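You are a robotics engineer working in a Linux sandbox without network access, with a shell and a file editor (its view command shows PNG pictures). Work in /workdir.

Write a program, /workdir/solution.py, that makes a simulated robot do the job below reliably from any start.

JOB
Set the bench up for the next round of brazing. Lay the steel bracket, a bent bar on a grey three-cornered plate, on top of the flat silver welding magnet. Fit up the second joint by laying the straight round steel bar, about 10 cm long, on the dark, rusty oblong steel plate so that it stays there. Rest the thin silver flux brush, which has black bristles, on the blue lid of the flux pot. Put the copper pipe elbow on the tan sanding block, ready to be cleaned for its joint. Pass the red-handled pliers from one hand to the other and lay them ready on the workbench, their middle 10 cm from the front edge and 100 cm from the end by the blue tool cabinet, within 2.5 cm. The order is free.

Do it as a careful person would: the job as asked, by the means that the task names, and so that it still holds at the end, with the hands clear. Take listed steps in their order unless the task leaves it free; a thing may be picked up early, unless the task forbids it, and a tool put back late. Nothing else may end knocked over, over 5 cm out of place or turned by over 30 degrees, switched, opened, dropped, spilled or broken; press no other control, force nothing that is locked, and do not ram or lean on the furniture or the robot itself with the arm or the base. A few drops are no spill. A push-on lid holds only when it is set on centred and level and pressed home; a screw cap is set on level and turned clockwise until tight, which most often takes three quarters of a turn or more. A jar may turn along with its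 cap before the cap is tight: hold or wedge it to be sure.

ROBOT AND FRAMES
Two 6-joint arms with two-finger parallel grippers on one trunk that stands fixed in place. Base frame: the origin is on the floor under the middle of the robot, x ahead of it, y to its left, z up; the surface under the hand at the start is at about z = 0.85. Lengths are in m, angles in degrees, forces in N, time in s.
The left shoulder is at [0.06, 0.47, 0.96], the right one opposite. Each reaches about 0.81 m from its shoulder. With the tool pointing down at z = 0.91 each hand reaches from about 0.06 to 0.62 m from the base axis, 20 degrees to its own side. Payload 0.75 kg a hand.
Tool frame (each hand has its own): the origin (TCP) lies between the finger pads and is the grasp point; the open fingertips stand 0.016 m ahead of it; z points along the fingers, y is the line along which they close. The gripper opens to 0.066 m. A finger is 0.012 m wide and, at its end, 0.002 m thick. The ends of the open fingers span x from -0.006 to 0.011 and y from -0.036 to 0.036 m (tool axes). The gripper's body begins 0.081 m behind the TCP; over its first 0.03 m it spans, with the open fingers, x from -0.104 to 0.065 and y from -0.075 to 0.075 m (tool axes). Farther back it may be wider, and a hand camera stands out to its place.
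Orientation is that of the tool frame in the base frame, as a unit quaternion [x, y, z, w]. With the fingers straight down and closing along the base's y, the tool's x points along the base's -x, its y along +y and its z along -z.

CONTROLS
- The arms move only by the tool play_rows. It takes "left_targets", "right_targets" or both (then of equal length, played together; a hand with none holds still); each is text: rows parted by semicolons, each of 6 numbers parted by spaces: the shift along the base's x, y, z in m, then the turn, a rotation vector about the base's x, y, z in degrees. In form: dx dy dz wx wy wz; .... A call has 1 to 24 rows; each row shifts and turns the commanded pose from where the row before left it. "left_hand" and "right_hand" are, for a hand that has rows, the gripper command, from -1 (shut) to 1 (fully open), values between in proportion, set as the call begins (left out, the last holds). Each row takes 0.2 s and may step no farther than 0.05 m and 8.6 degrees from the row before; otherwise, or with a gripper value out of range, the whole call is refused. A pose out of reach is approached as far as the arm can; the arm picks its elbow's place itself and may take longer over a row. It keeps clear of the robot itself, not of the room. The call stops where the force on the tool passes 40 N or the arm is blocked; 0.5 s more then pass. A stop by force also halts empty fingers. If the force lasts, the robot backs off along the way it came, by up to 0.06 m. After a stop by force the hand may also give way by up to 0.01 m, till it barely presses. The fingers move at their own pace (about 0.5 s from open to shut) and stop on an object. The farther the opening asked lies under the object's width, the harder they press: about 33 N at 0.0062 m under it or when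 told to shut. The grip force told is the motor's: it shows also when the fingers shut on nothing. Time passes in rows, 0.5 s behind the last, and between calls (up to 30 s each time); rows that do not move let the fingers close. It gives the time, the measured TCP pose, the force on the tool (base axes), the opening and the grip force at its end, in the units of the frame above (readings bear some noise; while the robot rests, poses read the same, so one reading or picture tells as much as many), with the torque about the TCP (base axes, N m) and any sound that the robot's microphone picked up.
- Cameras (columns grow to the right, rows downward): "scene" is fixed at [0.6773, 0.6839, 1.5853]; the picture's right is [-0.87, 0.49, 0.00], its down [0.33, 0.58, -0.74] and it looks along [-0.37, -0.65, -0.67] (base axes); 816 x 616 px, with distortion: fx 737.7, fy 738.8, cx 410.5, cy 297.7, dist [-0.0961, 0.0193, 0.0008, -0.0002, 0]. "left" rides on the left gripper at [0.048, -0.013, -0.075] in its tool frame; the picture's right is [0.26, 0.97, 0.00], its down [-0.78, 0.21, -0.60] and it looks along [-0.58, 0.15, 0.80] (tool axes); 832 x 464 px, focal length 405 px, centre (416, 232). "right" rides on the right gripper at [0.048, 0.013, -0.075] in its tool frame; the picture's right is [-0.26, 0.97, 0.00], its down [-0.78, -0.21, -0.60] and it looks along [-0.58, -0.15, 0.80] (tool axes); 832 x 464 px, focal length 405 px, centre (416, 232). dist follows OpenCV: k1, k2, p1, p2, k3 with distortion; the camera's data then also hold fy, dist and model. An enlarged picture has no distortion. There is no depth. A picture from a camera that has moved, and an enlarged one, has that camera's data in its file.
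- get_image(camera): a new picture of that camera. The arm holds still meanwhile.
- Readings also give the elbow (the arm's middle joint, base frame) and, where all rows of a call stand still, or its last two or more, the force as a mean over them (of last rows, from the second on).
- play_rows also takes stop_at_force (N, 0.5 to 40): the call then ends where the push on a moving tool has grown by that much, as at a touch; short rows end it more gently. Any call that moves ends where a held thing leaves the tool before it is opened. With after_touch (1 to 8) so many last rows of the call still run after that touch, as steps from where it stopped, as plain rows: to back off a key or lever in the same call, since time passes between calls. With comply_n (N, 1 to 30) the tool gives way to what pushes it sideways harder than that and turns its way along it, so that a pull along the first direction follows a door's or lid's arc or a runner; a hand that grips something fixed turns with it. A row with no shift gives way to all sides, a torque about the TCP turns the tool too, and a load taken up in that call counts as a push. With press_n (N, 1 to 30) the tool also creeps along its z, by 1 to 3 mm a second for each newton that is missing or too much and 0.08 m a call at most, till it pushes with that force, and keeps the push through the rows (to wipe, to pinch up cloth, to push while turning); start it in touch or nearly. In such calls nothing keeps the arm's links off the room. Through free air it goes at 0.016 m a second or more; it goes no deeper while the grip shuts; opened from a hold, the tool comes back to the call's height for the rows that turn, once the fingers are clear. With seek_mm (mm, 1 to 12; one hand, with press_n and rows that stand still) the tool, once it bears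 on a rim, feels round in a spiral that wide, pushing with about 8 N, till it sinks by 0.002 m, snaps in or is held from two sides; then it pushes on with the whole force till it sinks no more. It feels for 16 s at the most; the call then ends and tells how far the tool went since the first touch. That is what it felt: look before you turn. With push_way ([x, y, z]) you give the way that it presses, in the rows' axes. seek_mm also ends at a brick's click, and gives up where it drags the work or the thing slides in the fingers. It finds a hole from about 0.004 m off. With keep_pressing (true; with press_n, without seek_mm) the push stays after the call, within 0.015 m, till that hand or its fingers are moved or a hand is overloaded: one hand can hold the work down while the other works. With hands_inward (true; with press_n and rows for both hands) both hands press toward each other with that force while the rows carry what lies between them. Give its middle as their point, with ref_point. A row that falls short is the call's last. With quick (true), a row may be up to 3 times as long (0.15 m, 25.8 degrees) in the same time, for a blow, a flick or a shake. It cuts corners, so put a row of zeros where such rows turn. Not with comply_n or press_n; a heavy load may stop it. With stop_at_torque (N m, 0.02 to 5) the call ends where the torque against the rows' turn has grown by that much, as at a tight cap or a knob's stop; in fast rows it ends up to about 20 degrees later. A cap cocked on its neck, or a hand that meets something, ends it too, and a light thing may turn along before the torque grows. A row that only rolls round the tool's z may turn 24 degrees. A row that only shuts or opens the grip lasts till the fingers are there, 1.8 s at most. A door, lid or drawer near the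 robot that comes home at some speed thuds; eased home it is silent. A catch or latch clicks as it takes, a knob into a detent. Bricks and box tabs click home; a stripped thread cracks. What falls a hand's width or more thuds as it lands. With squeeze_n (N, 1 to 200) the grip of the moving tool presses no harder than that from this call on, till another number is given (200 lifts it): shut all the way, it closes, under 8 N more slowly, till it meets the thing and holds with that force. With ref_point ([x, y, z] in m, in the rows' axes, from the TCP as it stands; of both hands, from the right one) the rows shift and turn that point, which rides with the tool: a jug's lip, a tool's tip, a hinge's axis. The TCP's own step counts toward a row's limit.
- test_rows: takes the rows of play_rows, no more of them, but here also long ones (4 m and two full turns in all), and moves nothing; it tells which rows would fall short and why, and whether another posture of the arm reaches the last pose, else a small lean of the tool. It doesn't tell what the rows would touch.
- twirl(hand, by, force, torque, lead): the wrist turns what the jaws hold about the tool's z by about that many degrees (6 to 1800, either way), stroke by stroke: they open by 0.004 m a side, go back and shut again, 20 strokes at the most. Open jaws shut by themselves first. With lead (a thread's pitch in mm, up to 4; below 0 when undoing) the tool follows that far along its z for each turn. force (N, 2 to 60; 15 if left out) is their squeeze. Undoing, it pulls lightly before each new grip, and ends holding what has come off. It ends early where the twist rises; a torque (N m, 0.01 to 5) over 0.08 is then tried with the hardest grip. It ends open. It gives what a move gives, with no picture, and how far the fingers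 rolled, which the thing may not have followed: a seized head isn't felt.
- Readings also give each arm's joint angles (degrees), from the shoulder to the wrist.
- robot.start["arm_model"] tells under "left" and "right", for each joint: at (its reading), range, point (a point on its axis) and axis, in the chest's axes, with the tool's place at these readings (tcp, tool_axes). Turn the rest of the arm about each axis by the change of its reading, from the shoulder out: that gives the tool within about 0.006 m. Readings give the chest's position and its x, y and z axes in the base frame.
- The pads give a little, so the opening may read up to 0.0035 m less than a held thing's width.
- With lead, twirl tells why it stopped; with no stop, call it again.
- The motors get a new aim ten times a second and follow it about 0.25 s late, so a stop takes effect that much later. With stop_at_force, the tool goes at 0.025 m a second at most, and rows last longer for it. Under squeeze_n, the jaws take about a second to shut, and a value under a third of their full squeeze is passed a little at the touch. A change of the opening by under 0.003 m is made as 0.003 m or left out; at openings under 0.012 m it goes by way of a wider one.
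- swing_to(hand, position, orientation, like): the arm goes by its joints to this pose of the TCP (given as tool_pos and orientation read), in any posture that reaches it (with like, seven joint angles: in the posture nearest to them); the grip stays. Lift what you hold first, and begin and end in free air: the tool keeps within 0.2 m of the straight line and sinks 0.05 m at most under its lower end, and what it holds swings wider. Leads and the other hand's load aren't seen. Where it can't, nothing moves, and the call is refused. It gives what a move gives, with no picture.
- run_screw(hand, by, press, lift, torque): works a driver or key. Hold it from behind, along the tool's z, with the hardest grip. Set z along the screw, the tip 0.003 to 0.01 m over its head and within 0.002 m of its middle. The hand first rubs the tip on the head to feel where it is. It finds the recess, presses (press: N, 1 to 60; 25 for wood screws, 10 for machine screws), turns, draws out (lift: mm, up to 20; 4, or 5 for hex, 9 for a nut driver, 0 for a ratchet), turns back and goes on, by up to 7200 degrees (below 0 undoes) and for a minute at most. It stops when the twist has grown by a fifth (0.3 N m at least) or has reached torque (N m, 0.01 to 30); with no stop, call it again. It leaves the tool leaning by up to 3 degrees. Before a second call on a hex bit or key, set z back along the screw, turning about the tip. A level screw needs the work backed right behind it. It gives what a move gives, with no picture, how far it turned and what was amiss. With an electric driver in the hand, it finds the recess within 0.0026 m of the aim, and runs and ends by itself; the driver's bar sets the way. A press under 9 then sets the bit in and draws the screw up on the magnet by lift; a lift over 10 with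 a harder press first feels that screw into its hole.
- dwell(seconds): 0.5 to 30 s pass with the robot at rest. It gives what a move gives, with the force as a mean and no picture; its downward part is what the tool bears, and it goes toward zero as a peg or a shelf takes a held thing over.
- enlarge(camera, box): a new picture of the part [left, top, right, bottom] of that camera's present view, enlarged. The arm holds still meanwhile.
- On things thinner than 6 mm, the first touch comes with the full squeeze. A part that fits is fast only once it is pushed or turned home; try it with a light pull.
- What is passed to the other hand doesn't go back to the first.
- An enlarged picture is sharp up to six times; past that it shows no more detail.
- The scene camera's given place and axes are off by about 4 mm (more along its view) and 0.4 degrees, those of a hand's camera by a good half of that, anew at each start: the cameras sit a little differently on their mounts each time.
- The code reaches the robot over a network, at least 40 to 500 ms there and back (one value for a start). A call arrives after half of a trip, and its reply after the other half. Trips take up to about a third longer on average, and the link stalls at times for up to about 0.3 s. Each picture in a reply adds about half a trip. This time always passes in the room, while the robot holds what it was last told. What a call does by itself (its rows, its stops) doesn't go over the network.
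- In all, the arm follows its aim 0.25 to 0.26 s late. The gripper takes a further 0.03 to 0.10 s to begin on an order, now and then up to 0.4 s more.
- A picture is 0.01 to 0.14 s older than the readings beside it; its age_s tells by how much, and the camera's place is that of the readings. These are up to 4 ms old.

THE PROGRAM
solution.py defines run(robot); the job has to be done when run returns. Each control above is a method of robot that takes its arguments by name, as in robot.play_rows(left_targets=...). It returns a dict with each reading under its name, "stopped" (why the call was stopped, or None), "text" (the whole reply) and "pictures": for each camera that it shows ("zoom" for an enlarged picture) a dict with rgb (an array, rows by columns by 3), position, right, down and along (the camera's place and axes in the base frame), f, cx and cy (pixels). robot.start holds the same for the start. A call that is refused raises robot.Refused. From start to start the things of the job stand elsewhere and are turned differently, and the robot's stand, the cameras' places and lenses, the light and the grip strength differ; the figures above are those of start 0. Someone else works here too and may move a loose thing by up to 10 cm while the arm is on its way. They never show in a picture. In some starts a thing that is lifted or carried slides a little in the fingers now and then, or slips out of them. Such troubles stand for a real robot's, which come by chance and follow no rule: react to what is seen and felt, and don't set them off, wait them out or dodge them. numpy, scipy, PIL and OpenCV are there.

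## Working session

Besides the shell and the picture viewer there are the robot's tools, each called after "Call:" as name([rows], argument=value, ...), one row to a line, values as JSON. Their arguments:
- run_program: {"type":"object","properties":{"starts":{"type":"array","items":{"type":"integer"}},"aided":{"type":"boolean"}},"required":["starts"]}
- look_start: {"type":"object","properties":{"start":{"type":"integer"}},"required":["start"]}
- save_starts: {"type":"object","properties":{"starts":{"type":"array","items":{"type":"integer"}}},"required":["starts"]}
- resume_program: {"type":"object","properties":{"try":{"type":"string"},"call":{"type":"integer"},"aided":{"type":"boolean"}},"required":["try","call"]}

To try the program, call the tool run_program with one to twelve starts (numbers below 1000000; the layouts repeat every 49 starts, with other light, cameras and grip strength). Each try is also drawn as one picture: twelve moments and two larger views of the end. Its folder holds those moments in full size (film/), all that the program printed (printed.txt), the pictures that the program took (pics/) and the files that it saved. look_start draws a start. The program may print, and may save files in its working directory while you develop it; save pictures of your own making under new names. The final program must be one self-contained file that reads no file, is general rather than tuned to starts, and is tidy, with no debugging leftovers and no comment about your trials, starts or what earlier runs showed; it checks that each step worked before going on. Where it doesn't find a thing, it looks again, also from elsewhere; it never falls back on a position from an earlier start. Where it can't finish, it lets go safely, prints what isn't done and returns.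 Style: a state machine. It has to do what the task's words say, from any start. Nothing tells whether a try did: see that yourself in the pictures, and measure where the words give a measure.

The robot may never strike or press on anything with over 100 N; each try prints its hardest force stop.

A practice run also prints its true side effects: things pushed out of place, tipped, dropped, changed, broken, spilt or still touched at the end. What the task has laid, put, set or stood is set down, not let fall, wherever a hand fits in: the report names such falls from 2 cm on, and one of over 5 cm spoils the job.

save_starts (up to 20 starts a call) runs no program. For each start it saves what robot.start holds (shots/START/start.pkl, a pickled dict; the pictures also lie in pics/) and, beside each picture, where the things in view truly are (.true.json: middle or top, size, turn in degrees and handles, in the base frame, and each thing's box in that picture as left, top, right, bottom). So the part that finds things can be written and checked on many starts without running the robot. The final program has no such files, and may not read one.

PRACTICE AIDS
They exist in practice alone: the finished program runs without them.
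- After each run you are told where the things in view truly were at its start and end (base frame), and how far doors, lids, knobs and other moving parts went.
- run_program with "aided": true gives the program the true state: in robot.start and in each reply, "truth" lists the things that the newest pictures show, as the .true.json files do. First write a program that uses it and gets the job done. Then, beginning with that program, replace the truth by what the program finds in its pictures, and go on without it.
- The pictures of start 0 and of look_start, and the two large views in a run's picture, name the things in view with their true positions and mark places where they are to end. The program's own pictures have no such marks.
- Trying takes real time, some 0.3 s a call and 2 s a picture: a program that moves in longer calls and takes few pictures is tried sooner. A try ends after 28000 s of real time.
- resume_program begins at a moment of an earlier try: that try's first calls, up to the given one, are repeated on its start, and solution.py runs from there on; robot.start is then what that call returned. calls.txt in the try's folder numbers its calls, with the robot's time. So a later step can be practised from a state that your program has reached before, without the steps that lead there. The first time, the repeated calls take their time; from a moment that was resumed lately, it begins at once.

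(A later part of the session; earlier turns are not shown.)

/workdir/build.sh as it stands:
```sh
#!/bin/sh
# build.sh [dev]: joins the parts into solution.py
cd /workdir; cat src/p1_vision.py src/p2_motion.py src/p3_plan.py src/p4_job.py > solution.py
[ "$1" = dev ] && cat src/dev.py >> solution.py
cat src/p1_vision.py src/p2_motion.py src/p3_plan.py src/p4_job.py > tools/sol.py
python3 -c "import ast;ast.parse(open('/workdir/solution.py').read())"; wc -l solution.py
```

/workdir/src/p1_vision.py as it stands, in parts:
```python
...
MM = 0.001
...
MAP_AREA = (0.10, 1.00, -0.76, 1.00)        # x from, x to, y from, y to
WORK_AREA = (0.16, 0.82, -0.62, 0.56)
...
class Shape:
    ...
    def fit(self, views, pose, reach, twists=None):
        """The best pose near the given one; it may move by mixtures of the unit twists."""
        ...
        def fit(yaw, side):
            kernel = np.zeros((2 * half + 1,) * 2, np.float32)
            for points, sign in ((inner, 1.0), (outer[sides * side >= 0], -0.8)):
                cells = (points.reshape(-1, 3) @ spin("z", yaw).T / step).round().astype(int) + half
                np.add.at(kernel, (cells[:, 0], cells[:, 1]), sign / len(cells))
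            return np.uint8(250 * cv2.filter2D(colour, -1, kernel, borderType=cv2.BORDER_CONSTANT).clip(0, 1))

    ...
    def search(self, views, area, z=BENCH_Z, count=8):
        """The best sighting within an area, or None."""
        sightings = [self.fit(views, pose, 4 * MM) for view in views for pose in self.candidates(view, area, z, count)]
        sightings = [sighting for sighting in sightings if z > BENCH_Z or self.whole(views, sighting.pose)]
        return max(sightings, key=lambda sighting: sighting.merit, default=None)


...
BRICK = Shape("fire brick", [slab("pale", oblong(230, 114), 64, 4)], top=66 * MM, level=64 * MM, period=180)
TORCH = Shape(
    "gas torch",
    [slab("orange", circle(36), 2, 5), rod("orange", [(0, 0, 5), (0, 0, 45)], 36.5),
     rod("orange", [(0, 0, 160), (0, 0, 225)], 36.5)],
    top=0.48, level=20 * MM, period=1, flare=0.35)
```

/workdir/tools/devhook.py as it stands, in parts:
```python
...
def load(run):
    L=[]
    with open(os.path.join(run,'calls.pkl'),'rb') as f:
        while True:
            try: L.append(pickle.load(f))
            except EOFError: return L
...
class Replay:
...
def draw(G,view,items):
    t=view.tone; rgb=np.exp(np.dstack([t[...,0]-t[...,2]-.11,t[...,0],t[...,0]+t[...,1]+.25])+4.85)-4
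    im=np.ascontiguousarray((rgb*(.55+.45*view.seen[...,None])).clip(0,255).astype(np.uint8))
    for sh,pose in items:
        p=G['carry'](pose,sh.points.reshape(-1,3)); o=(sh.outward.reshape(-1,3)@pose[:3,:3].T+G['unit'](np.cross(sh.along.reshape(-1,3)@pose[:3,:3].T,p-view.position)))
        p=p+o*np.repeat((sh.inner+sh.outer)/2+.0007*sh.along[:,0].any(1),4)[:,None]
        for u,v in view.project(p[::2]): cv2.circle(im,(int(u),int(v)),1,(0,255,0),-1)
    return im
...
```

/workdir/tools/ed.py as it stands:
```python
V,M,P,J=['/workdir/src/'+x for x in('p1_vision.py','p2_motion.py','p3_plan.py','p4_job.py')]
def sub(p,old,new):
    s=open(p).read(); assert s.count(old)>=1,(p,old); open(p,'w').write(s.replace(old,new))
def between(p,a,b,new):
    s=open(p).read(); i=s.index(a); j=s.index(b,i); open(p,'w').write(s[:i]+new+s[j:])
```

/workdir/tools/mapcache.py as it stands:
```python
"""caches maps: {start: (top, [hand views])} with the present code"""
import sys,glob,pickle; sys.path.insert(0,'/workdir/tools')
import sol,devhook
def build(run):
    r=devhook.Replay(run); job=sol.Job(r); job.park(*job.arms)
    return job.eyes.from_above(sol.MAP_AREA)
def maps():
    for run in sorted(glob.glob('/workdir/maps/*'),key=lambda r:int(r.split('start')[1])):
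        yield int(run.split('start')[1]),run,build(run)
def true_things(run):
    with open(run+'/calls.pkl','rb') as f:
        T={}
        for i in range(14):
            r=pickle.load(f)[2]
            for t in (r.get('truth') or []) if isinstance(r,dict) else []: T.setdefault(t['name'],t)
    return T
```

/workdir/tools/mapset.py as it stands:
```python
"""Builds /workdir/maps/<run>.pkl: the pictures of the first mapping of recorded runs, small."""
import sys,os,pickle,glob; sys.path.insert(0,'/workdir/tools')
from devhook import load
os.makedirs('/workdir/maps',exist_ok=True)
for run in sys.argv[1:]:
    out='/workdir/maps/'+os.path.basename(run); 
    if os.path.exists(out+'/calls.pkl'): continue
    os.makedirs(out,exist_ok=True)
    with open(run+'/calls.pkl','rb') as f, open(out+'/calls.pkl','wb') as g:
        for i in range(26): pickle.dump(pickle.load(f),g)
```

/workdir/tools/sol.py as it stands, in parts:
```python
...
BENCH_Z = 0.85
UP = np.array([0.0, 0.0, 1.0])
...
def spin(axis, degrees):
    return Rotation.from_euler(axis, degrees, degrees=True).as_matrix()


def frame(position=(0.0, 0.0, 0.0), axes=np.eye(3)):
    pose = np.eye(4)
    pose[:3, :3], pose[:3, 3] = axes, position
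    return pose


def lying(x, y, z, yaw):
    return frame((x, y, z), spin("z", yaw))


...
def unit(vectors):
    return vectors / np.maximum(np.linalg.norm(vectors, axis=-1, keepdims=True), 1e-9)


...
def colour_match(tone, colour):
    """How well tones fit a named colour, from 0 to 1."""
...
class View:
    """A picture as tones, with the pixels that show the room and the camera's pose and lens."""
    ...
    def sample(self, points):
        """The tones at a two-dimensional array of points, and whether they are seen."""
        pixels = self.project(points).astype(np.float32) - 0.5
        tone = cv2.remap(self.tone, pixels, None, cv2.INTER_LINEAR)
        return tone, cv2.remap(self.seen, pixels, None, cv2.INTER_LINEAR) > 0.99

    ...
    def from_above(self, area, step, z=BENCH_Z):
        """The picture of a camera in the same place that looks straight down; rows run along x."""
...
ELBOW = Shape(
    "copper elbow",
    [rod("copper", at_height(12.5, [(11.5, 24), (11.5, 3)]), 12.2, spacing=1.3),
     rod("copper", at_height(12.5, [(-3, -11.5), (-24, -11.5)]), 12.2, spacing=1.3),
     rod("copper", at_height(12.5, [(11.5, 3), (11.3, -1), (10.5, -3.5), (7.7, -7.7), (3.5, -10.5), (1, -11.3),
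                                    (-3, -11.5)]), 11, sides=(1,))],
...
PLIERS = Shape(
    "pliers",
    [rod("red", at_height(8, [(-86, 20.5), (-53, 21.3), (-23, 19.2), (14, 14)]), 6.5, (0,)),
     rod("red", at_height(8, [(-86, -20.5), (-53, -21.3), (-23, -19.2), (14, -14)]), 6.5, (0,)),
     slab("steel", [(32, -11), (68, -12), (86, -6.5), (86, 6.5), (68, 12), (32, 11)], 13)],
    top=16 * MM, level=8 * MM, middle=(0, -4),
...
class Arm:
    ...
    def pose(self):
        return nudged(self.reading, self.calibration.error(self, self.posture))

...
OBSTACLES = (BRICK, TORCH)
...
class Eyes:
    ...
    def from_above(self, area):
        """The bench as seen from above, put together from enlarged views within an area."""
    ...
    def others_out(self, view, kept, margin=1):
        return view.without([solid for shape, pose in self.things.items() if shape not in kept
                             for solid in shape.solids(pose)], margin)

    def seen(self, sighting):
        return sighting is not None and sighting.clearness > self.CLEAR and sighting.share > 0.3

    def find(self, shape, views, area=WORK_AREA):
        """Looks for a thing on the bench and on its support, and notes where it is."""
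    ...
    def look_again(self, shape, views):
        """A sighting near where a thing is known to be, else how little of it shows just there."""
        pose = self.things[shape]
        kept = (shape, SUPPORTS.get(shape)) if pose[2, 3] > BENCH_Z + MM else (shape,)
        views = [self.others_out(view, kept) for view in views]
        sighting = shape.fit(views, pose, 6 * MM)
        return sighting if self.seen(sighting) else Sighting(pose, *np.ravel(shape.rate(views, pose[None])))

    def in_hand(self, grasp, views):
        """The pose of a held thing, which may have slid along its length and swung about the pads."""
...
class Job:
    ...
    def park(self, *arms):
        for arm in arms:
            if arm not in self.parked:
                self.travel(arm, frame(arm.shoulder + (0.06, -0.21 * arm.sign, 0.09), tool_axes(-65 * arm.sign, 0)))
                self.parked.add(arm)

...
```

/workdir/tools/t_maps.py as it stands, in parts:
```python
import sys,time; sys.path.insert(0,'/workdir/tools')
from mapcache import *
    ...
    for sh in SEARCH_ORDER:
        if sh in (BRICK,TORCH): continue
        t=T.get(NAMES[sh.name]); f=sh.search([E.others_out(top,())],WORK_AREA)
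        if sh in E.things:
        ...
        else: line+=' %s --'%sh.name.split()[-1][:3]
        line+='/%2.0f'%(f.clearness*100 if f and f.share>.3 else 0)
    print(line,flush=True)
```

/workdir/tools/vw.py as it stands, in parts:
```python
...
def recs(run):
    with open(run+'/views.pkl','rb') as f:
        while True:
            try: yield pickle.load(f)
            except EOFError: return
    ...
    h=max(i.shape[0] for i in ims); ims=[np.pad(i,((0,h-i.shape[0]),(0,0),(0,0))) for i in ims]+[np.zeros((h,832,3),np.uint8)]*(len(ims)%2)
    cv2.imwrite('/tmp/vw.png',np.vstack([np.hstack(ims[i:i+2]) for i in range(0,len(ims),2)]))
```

```bash
cd /workdir && cat > /tmp/e7.py <<'EOF'
import sys; sys.path.insert(0,'/workdir/tools')
from ed import *
sub(J,'''        sighting = shape.fit(views, pose, 6 * MM)
        return sighting if''','''        sighting = shape.fit(views, pose, 6 * MM)
        if len(views) > 1 and not self.seen(sighting):
            sighting = max((shape.fit([view], pose, 6 * MM) for view in views), key=lambda single: single.merit)
        return sighting if''')
s=open('/workdir/tools/t_maps.py').read().replace("        if sh in (BRICK,TORCH): continue\n","").replace("f=sh.search([E.others_out(top,())],WORK_AREA)","f=sh.search([E.others_out(top,())],MAP_AREA if sh in OBSTACLES else WORK_AREA)")
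s=s.replace("    print(line","    if TORCH in E.things: line+=' %s'%((E.things[TORCH][:2,3]-T['workbench top']['top'][:2])*1000).round()\n    print(line")
open('/workdir/tools/t_maps.py','w').write(s)
EOF
python3 /tmp/e7.py; ./build.sh dev; python3 tools/mapset.py runs/018_start{26,27,28}; cd tools; (python3 t_maps.py 0 > /tmp/ma.txt 2>&1 & python3 t_maps.py 1 > /tmp/mb.txt 2>&1; wait); sort -n /tmp/ma.txt /tmp/mb.txt
```

```text
1796 solution.py
                                                                     ~~~~~~~~^^^^^^^^^^^
                                                                     ~~~~~~~~^^^^^^^^^^^
                                                       ^^^^^^^^^^^^^^^^^^^^^^^^^^^^^^^^^^^^^^^^^^^
                                                       ^^^^^^^^^^^^^^^^^^^^^^^^^^^^^^^^^^^^^^^^^^^
                         ~~~~~~~~~~~~~~~~~~~~^^^^^^^^^^^^^^^^^^^
                         ~~~~~~~~~~~~~~~~~~~~^^^^^^^^^^^^^^^^^^^
    arm.move(corner, Arm.CAREFUL if load else Arm.BRISK, 8 * MM)
    arm.move(corner, Arm.CAREFUL if load else Arm.BRISK, 8 * MM)
    if s.n>=min(len(s.L),s.upto) or s.L[s.n][0]!=name: raise Done(f'replay ends at {s.n}: {name}')
    if s.n>=min(len(s.L),s.upto) or s.L[s.n][0]!=name: raise Done(f'replay ends at {s.n}: {name}')
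    s=int(run.split('start')[1]); r=devhook.Replay(run); job=Job(r); job.park(*job.arms); E=job.eyes; top=E.top=E.from_above(MAP_AREA)
    s=int(run.split('start')[1]); r=devhook.Replay(run); job=Job(r); job.park(*job.arms); E=job.eyes; top=E.top=E.from_above(MAP_AREA)
    self.play(self.commands_for(self.way(self.reading, target, pace)[1:]))
    self.play(self.commands_for(self.way(self.reading, target, pace)[1:]))
    self.readings.update(self.robot.play_rows(**targets, **more))
    self.readings.update(self.robot.play_rows(**targets, **more))
    self.travel(arm, frame(arm.shoulder + (0.06, -0.21 * arm.sign, 0.09), tool_axes(-65 * arm.sign, 0)))
    self.travel(arm, frame(arm.shoulder + (0.06, -0.21 * arm.sign, 0.09), tool_axes(-65 * arm.sign, 0)))
    ~~~~~~~~^^^^^^^^^^^^^^^^^^^^^^^^^^^^^^^^^^^^^^^^^^^^^^^^^^^^
    ~~~~~~~~^^^^^^^^^^^^^^^^^^^^^^^^^^^^^^^^^^^^^^^^^^^^^^^^^^^^
    ~~~~~~~~~^^^^^^^^^^^^^^^^^^^^^^^^^^^^^^^^^^^^^^^^^^^^^^^^^^^^^^^^^^^^^
    ~~~~~~~~~^^^^^^^^^^^^^^^^^^^^^^^^^^^^^^^^^^^^^^^^^^^^^^^^^^^^^^^^^^^^^
    ~~~~~~~~~~~^^^^^^^^^^^^^^^^^^^^^^^^^^^^^^^^^^^^^^^^^^^^^^^^^^^^^^^^^^^^^^^^^^^^^^^^^^^^^^^^^^^^^^^^^
    ~~~~~~~~~~~^^^^^^^^^^^^^^^^^^^^^^^^^^^^^^^^^^^^^^^^^^^^^^^^^^^^^^^^^^^^^^^^^^^^^^^^^^^^^^^^^^^^^^^^^
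  File "/workdir/tools/devhook.py", line 32, in call
  File "/workdir/tools/devhook.py", line 32, in call
  File "/workdir/tools/sol.py", line 1497, in travel
  File "/workdir/tools/sol.py", line 1497, in travel
  File "/workdir/tools/sol.py", line 1504, in park
  File "/workdir/tools/sol.py", line 1504, in park
  File "/workdir/tools/sol.py", line 920, in play
  File "/workdir/tools/sol.py", line 920, in play
  File "/workdir/tools/sol.py", line 958, in move
  File "/workdir/tools/sol.py", line 958, in move
  File "/workdir/tools/t_maps.py", line 7, in <module>
  File "/workdir/tools/t_maps.py", line 7, in <module>
 0 pot 83/ 0 blo 73/32 pli 77/ 0 mag 76/34 bri 74/32 tor --/47 pla 79/22 bra 71/27 elb 71/62 bru 79/ 0 bar 78/ 0
Traceback (most recent call last):
Traceback (most recent call last):
devhook.Done: replay ends at 3: play_rows
devhook.Done: replay ends at 4: play_rows
 1 pot 77/ 0 blo 73/37 pli 62/ 0 mag 73/37 bri 71/15 tor --/28 pla 73/32 bra 66/35 elb 68/68 bru 72/56 bar 72/53
 2 pot 82/ 0 blo 73/48 pli 75/ 0 mag 75/32 bri 72/ 0 tor 70/ 0 pla 79/ 9 bra 66/24 elb 80/41 bru 76/ 0 bar 83/ 0 [  69. -403.]
```

```bash
cd /workdir && cat > tools/mapcache.py <<'EOF'
"""maps of recorded runs with the present code"""
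import sys,glob,pickle; sys.path.insert(0,'/workdir/tools')
import sol,devhook
def mapped(run):
    r=devhook.Replay(run); job=sol.Job(r)
    while r.L[r.n+1][0]!='get_image':
        r.n+=1
        if isinstance(r.L[r.n][2],dict): job.arms[0].readings.update(r.L[r.n][2])
    job.eyes.top=job.eyes.from_above(sol.MAP_AREA); return job
def runs(): return sorted(glob.glob('/workdir/maps/*'),key=lambda r:int(r.split('start')[1]))
def true_things(run):
    with open(run+'/calls.pkl','rb') as f:
        T={}
        for i in range(14):
            r=pickle.load(f)[2]
            for t in (r.get('truth') or []) if isinstance(r,dict) else []: T.setdefault(t['name'],t)
    return T
EOF
python3 - <<'EOF'
s=open('/workdir/tools/t_maps.py').read()
s=s.replace("r=devhook.Replay(run); job=Job(r); job.park(*job.arms); E=job.eyes; top=E.top=E.from_above(MAP_AREA)","job=mapped(run); E=job.eyes; top=E.top")
s=s.replace("        line+='/%2.0f'%(f.clearness*100 if f and f.share>.3 else 0)\n","        line+='/%2.0f'%(f.clearness*100 if f and f.share>.3 else 0)\n        if sh is TORCH and f: line+=' %s s%.1f'%(((f.pose[:2,3]-T['workbench top']['top'][:2])*1000).round(),f.share)\n")
open('/workdir/tools/t_maps.py','w').write(s)
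EOF
cd tools; (python3 t_maps.py 0 > /tmp/ma.txt 2>&1 & python3 t_maps.py 1 > /tmp/mb.txt 2>&1; wait); sort -n /tmp/ma.txt /tmp/mb.txt
```

```text
Still running in the background as job /tmp/bash_jobs.1000/4320fb6ae4f8 (pid 13933).
```

```bash
sort -n /tmp/ma.txt /tmp/mb.txt
```

```text
 0 pot 83/ 0 blo 73/32 pli 77/ 0 mag 76/34 bri 74/32 tor --/47 [  69. -382.] s0.6 pla 79/22 bra 71/27 elb 71/62 bru 79/ 0 bar 78/ 0
 1 pot 77/ 0 blo 73/37 pli 62/ 0 mag 73/37 bri 71/15 tor --/28 [ -45. -369.] s0.6 pla 73/32 bra 66/35 elb 68/68 bru 72/56 bar 72/53
 2 pot 82/ 0 blo 73/48 pli 75/ 0 mag 75/32 bri 72/ 0 tor 70/ 0 pla 79/ 9 bra 66/24 elb 80/41 bru 76/ 0 bar 83/ 0 [  69. -403.]
 3 pot 82/ 0 blo 78/ 0 pli 75/ 0 mag 80/31 bri 70/ 0 tor --/ 0 [  79. -392.] s0.3 pla 76/ 5 bra 68/27 elb 82/79 bru 78/ 0 bar 74/ 0
 4 pot 81/ 0 blo 76/ 0 pli 78/ 0 mag 80/36 bri --/ 0 tor --/ 0 pla 79/12 bra 68/19 elb 80/36 bru 82/ 0 bar 82/ 0
 5 pot 82/ 0 blo 75/29 pli 77/ 0 mag 77/34 bri 71/67 tor --/48 [  73. -391.] s0.6 pla 80/ 8 bra 72/22 elb 80/62 bru 81/ 0 bar 82/ 0
 6 pot 81/ 0 blo 72/ 0 pli 76/ 0 mag 78/33 bri 71/53 tor 57/ 0 pla 80/26 bra 67/32 elb 79/ 0 bru 76/ 0 bar 79/42 [  75. -398.]
 7 pot 82/ 0 blo 76/46 pli 79/ 0 mag 76/39 bri 69/13 tor --/ 0 pla 73/10 bra 61/27 elb 64/38 bru 72/ 0 bar 74/ 0
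 8 pot 82/ 0 blo 76/ 0 pli 79/ 0 mag 78/38 bri 75/ 0 tor --/35 [  29. -401.] s1.0 pla 74/33 bra 64/35 elb 72/62 bru 79/56 bar 67/ 0
 9 pot 81/ 0 blo 76/ 0 pli 77/ 0 mag 78/33 bri --/ 0 tor 51/ 0 pla 78/71 bra 69/30 elb 80/30 bru 81/ 0 bar 78/ 0 [  69. -396.]
10 pot 82/ 0 blo 77/ 0 pli 80/ 0 mag 81/17 bri 75/77 tor --/38 [  18. -410.] s1.0 pla 75/33 bra 68/31 elb 77/60 bru 74/60 bar 70/ 0
11 pot 82/ 0 blo 78/32 pli 79/ 0 mag 78/15 bri 78/18 tor --/ 0 pla 75/ 7 bra 68/23 elb 79/40 bru 78/ 0 bar 71/ 0
12 pot 82/ 0 blo 74/29 pli 75/ 0 mag 77/32 bri 73/74 tor 57/ 0 pla 78/34 bra 69/33 elb 81/45 bru 69/ 0 bar 78/ 0 [  61. -410.]
13 pot 81/ 0 blo 73/ 0 pli 77/ 0 mag 77/15 bri 70/64 tor 65/ 0 pla 81/19 bra 70/25 elb 79/ 0 bru 78/ 0 bar 81/ 0 [  64. -396.]
14 pot 82/ 0 blo 77/42 pli 78/ 0 mag 79/33 bri 75/ 0 tor --/ 0 pla 77/ 6 bra 65/12 elb 64/42 bru 79/ 0 bar 79/ 0
15 pot 83/ 0 blo 75/32 pli 78/ 0 mag 80/57 bri 72/ 0 tor --/ 0 pla 76/ 6 bra 70/49 elb 70/50 bru 71/ 0 bar 79/ 0
16 pot 80/ 0 blo 75/28 pli 80/ 0 mag 80/26 bri 66/26 tor 54/43 [ 143. -338.] s0.4 pla 74/16 bra 68/25 elb 78/69 bru 75/ 0 bar 73/ 0 [ 177. -293.]
17 pot 84/ 0 blo 79/ 0 pli 79/ 0 mag 83/33 bri 63/12 tor 63/ 0 pla 78/ 8 bra 71/42 elb 76/37 bru 78/ 0 bar 76/ 0 [  70. -402.]
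18 pot 82/ 0 blo 78/39 pli 77/ 0 mag 81/30 bri 74/ 0 tor --/40 [  81. -387.] s0.6 pla 77/14 bra 66/23 elb 79/77 bru 78/ 0 bar 72/ 0
19 pot 83/ 0 blo 80/ 0 pli 78/ 0 mag 82/35 bri 71/79 tor 64/ 0 pla 75/ 9 bra 69/39 elb 78/28 bru 76/ 0 bar 75/ 0 [  73. -398.]
20 pot 79/ 0 blo 67/27 pli 76/18 mag 76/15 bri 64/63 tor --/42 [  59. -402.] s1.0 pla 74/35 bra 67/27 elb 68/55 bru 71/ 0 bar 73/47
21 pot 82/ 0 blo 76/ 0 pli 76/ 0 mag 77/45 bri 76/75 tor 55/ 0 pla 77/52 bra 68/22 elb 80/41 bru 68/ 0 bar 79/ 0 [  63. -385.]
22 pot 81/ 0 blo 74/ 0 pli 74/ 0 mag 78/36 bri 74/65 tor 57/ 0 pla 80/ 9 bra 69/23 elb 77/43 bru 66/ 0 bar 82/ 0 [  66. -416.]
23 pot 83/ 0 blo 74/35 pli 77/ 0 mag 78/38 bri 74/ 0 tor --/41 [  63. -371.] s0.7 pla 77/19 bra 63/37 elb 80/64 bru 81/44 bar 74/ 0
26 pot 81/ 0 blo 75/32 pli 76/ 0 mag 77/36 bri 74/ 4 tor 70/ 0 pla 78/ 7 bra 66/23 elb 82/32 bru 74/ 0 bar 73/ 0 [  67. -395.]
27 pot 82/ 0 blo 77/ 0 pli 80/ 0 mag 82/14 bri 77/79 tor 56/ 0 pla 75/ 9 bra 70/27 elb 75/33 bru 73/44 bar 78/ 0 [  63. -407.]
28 pot 80/ 0 blo 72/31 pli 79/ 0 mag 75/16 bri 74/ 0 tor --/ 8 [  85. -374.] s0.9 pla 73/32 bra 64/30 elb 64/63 bru 71/ 0 bar 76/ 0
```

```bash
cd /workdir && cat > /tmp/tor.py <<'EOF'
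import sys; sys.path.insert(0,'/workdir/tools')
from mapcache import *
from sol import *
import devhook,sol
ims=[]
for run in runs():
    s=int(run.split('start')[1])
    if s not in (1,3,4,8,10,16,18,20): continue
    job=mapped(run); E=job.eyes; top=E.top; T=true_things(run); w=T['workbench top']['top']
    for sh in (PLIERS,ELBOW): E.find(sh,[top])
    f=ELBOW.search([E.others_out(top,())],WORK_AREA); print(s,'elb',E.things[ELBOW][:2,3].round(2),T['copper elbow']['centre'],'false',f and (f.pose[:2,3].round(2),f.merit,f.share))
    im=devhook.draw(vars(sol),top,[(TORCH,lying(w[0]+.07,w[1]-.4,.85,0)),(ELBOW,E.things[ELBOW])]+([(ELBOW,f.pose)] if f else []))
    ims.append(im[200:800,0:480])
cv2.imwrite('/tmp/vw.png',np.vstack([np.hstack(ims[:4]),np.hstack(ims[4:])]))
EOF
python3 /tmp/tor.py
```

```text
1 elb [0.52 0.26] [0.529, 0.262, 0.862] false (array([ 0.53, -0.46]), np.float64(0.3621555354013345), np.float64(0.9496125))
3 elb [0.53 0.05] [0.528, 0.048, 0.862] false (array([ 0.67, -0.53]), np.float64(0.34300953385279537), np.float64(0.6976745155038759))
4 elb [0.39 0.02] [0.387, 0.023, 0.862] false (array([ 0.52, -0.02]), np.float64(0.23061517761744507), np.float64(1.0000000968992246))
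8 elb [0.63 0.19] [0.625, 0.185, 0.862] false (array([ 0.67, -0.41]), np.float64(0.27451599736539234), np.float64(0.8488373062015503))
10 elb [0.57 0.2 ] [0.574, 0.201, 0.862] false (array([ 0.63, -0.4 ]), np.float64(0.2991562673374516), np.float64(1.0000000968992246))
16 elb [0.48 0.15] [0.48, 0.147, 0.862] false (array([ 0.75, -0.49]), np.float64(0.26490208750871796), np.float64(1.0000000968992246))
18 elb [0.54 0.21] [0.537, 0.208, 0.862] false (array([ 0.73, -0.43]), np.float64(0.47223967115722276), np.float64(1.0000000968992246))
20 elb [0.47 0.12] [0.482, 0.134, 0.862] false (array([ 0.63, -0.44]), np.float64(0.24588547296128915), np.float64(1.0000000968992246))
```

View /tmp/vw.png

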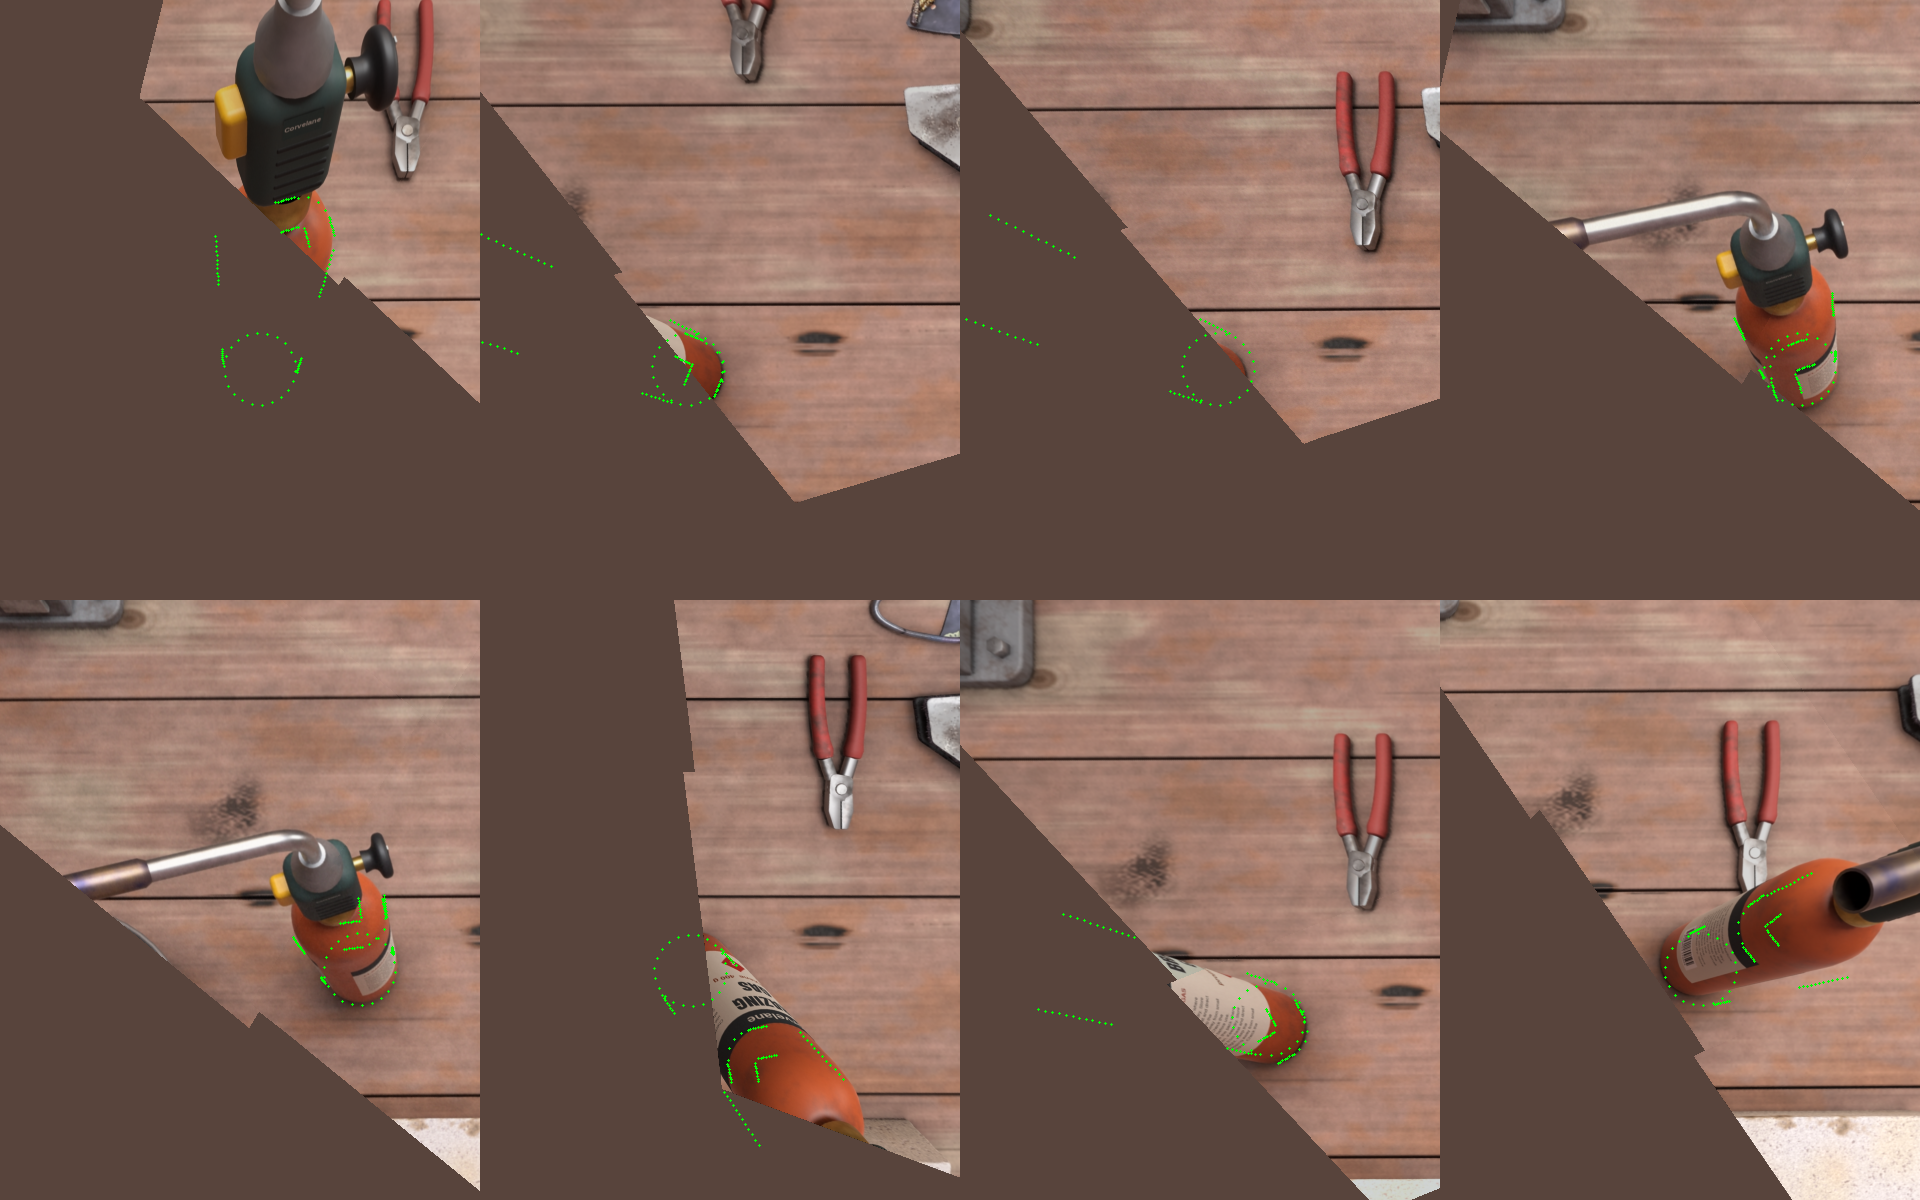

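```bash
cd /workdir && mkdir -p cache && cat > tools/mkcache.py <<'EOF'
"""cache/<run>.pkl: the map and the first hand views of recorded runs, with the truth"""
import sys,os,pickle; sys.path.insert(0,'/workdir/tools')
import sol,devhook,vw,numpy as np
from mapcache import true_things
class Short(devhook.Replay):
    def __init__(s,run):
        s.L=[]; s.n=0; s.t=0; s.upto=10**9; s.truth={}
        with open(run+'/calls.pkl','rb') as f:
            for i in range(16): s.L.append(pickle.load(f))
        s.start=s.L[0][2]
pack=lambda v:(v.tone.astype(np.float16),v.seen>0,v.pose,v.lens,v.distortion)
unpack=lambda t:sol.View(t[0].astype(np.float32),t[1].astype(np.float32),*t[2:])
def read(f):
    d=pickle.load(open(f,'rb')); return unpack(d[0]),[unpack(x) for x in d[1]],d[2]
if __name__=='__main__':
  for run in sys.argv[1:]:
    out='/workdir/cache/'+os.path.basename(run)+'.pkl'
    if os.path.exists(out): continue
    r=Short(run); job=sol.Job(r)
    while r.L[r.n+1][0]!='get_image':
        r.n+=1
        if isinstance(r.L[r.n][2],dict): job.arms[0].readings.update(r.L[r.n][2])
    top=job.eyes.from_above(sol.MAP_AREA)
    ns=[x['n'] for x in vw.recs(run) if x['state']=='map_bench' and x['n']>r.n]
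    pickle.dump((pack(top),[pack(v) for _,v in vw.get(run,ns)],true_things(run)),open(out,'wb')); print(run,ns)
EOF
(python3 tools/mkcache.py runs/018_* & python3 tools/mkcache.py runs/016_* runs/017_start{9,10,11,13,14,17,18,22}; wait); du -sh cache
```

```text
runs/018_start12 [15, 17, 19, 21]
runs/018_start15 [15, 17, 19, 21]
runs/018_start16 [15, 17, 19, 21]
runs/018_start19 [15, 17, 19, 21]
runs/018_start21 [15, 17, 19, 21]
runs/018_start24 [15, 17, 19, 21]
runs/018_start25 [15, 17, 19, 21]
runs/018_start26 [15, 17, 19, 21]
runs/018_start27 [15, 17, 19, 21]
runs/018_start28 [15, 17, 19, 21]
runs/018_start30 [15, 17, 19, 21]
runs/018_start32 [16, 18, 20, 22]
runs/016_start2 [14, 16]
runs/016_start20 [15, 17]
runs/016_start23 [15, 17]
runs/016_start5 [15, 17]
runs/016_start7 [15, 17]
runs/016_start8 [15, 17]
runs/017_start9 [15, 17]
runs/017_start10 [15, 17]
runs/017_start11 [15, 17]
runs/017_start13 [15, 17]
runs/017_start14 [14, 16]
runs/017_start17 [15, 17]
runs/017_start18 [14, 16]
runs/017_start22 [15, 17]
471M	cache
```

```bash
cd /workdir && cat > /tmp/tor2.py <<'EOF'
import sys,glob,time; sys.path.insert(0,'/workdir/tools')
from mkcache import read
from sol import *
import devhook,sol
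def votes(views):
    spots=np.dstack(np.meshgrid(np.arange(*MAP_AREA[:2],6*MM),np.arange(*MAP_AREA[2:],6*MM),[BENCH_Z]))
    total=0
    for view in views:
        facing=unit((view.position-spots)*(1,1,0))
        for turn,z in itertools.product((-65,-30,0,30,65),(12,30,180,205)):
            tone,seen=view.sample(spots+0.033*facing@spin('z',turn)+z*MM*UP)
            total=total+seen*(colour_match(tone,'orange')-colour_match(tone,'wood'))
        for turn,z in ((0,0),(-45,0),(45,0),(-90,20),(90,20),(-90,190),(90,190)):
            tone,seen=view.sample(spots+0.046*facing@spin('z',turn)+z*MM*UP)
            total=total-seen*2*colour_match(tone,'orange')
    return spots,total
ims=[]
for f in sorted(glob.glob('/workdir/cache/*'))[int(sys.argv[1])::2]:
    top,views,T=read(f); w=np.array(T['workbench top']['top'])+(.07,-.4,0); t=time.time()
    spots,tot=votes([top]+views); i=np.unravel_index(tot.argmax(),tot.shape); far=np.linalg.norm(spots-w,axis=-1)>.06
    j=np.unravel_index((tot*far).argmax(),tot.shape)
    e=T['copper elbow']
    print(f[15:-4],len(views),'%.1f'%tot.max(),((spots[i]-w)[:2]*1000).round(),'false %.1f'%tot[j],((spots[j]-w)[:2]*1000).round(),'%.1fs'%(time.time()-t))
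    if len(views)==4: ims.append(np.vstack([cv2.resize(devhook.draw(vars(sol),v,[(TORCH,frame(spots[i]))]),None,fx=.38,fy=.38) for v in views[2:]]))
cv2.imwrite('/tmp/tor%s.png'%sys.argv[1],np.hstack(ims))
EOF
(python3 /tmp/tor2.py 0 & python3 /tmp/tor2.py 1; wait) | sort; python3 -c "
import cv2,numpy as np; cv2.imwrite('/tmp/vw.png',np.vstack([cv2.imread('/tmp/tor%d.png'%i) for i in (0,1)]))"
```

```text
016_start2 2 20.0 [ 0. -4.] false 0.0 [-570. -310.] 1.0s
016_start20 2 26.3 [-12.  -2.] false 0.0 [-138. -260.] 1.0s
016_start23 2 25.0 [-6. 18.] false 8.0 [ -54. -318.] 0.8s
016_start5 2 20.0 [ 6. -8.] false 0.3 [-156.  556.] 0.9s
016_start7 2 4.0 [18. -8.] false 1.0 [ 60. -26.] 0.8s
016_start8 2 18.3 [0. 6.] false 0.0 [-570. -360.] 1.0s
017_start10 2 19.0 [0. 0.] false 0.0 [-570. -360.] 1.0s
017_start11 2 9.0 [12. -2.] false 0.8 [108. -68.] 1.0s
017_start13 2 30.0 [-6. -6.] false 10.0 [  24. -252.] 1.6s
017_start14 2 7.0 [0. 4.] false 0.5 [ 60. -80.] 1.3s
017_start17 2 29.7 [0. 0.] false 6.2 [-60. -84.] 1.5s
017_start18 2 20.0 [4. 2.] false 0.1 [-488.  470.] 1.5s
017_start22 2 20.0 [-6.  0.] false 0.1 [ 156. -276.] 1.1s
017_start9 2 25.0 [-2. -8.] false 6.0 [ -50. -200.] 0.9s
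018_start12 4 21.2 [-6. 12.] false 0.0 [  24. -210.] 1.4s
018_start15 4 20.0 [ 6. -8.] false 0.0 [-570. -260.] 1.9s
018_start16 4 23.0 [-6.  6.] false 0.2 [ 114. -108.] 1.3s
018_start19 4 38.0 [6. 0.] false 0.0 [-570. -360.] 1.0s
018_start21 4 40.0 [-12.   0.] false 1.1 [ -66. -258.] 1.0s
018_start24 4 35.0 [  0. -18.] false 8.0 [  12. -330.] 1.0s
018_start25 4 20.0 [-8. -4.] false 0.0 [-620. -310.] 1.1s
018_start26 4 28.0 [-6. -8.] false 0.0 [  30. -260.] 1.2s
018_start27 4 37.0 [-6. -6.] false 0.0 [-570. -360.] 1.4s
018_start28 4 32.0 [-8. -2.] false 0.5 [112. -98.] 1.2s
018_start30 4 39.0 [-8. -8.] false 1.0 [ -74. -188.] 1.2s
018_start32 4 22.6 [0. 6.] false 0.0 [-192. -210.] 1.1s
```

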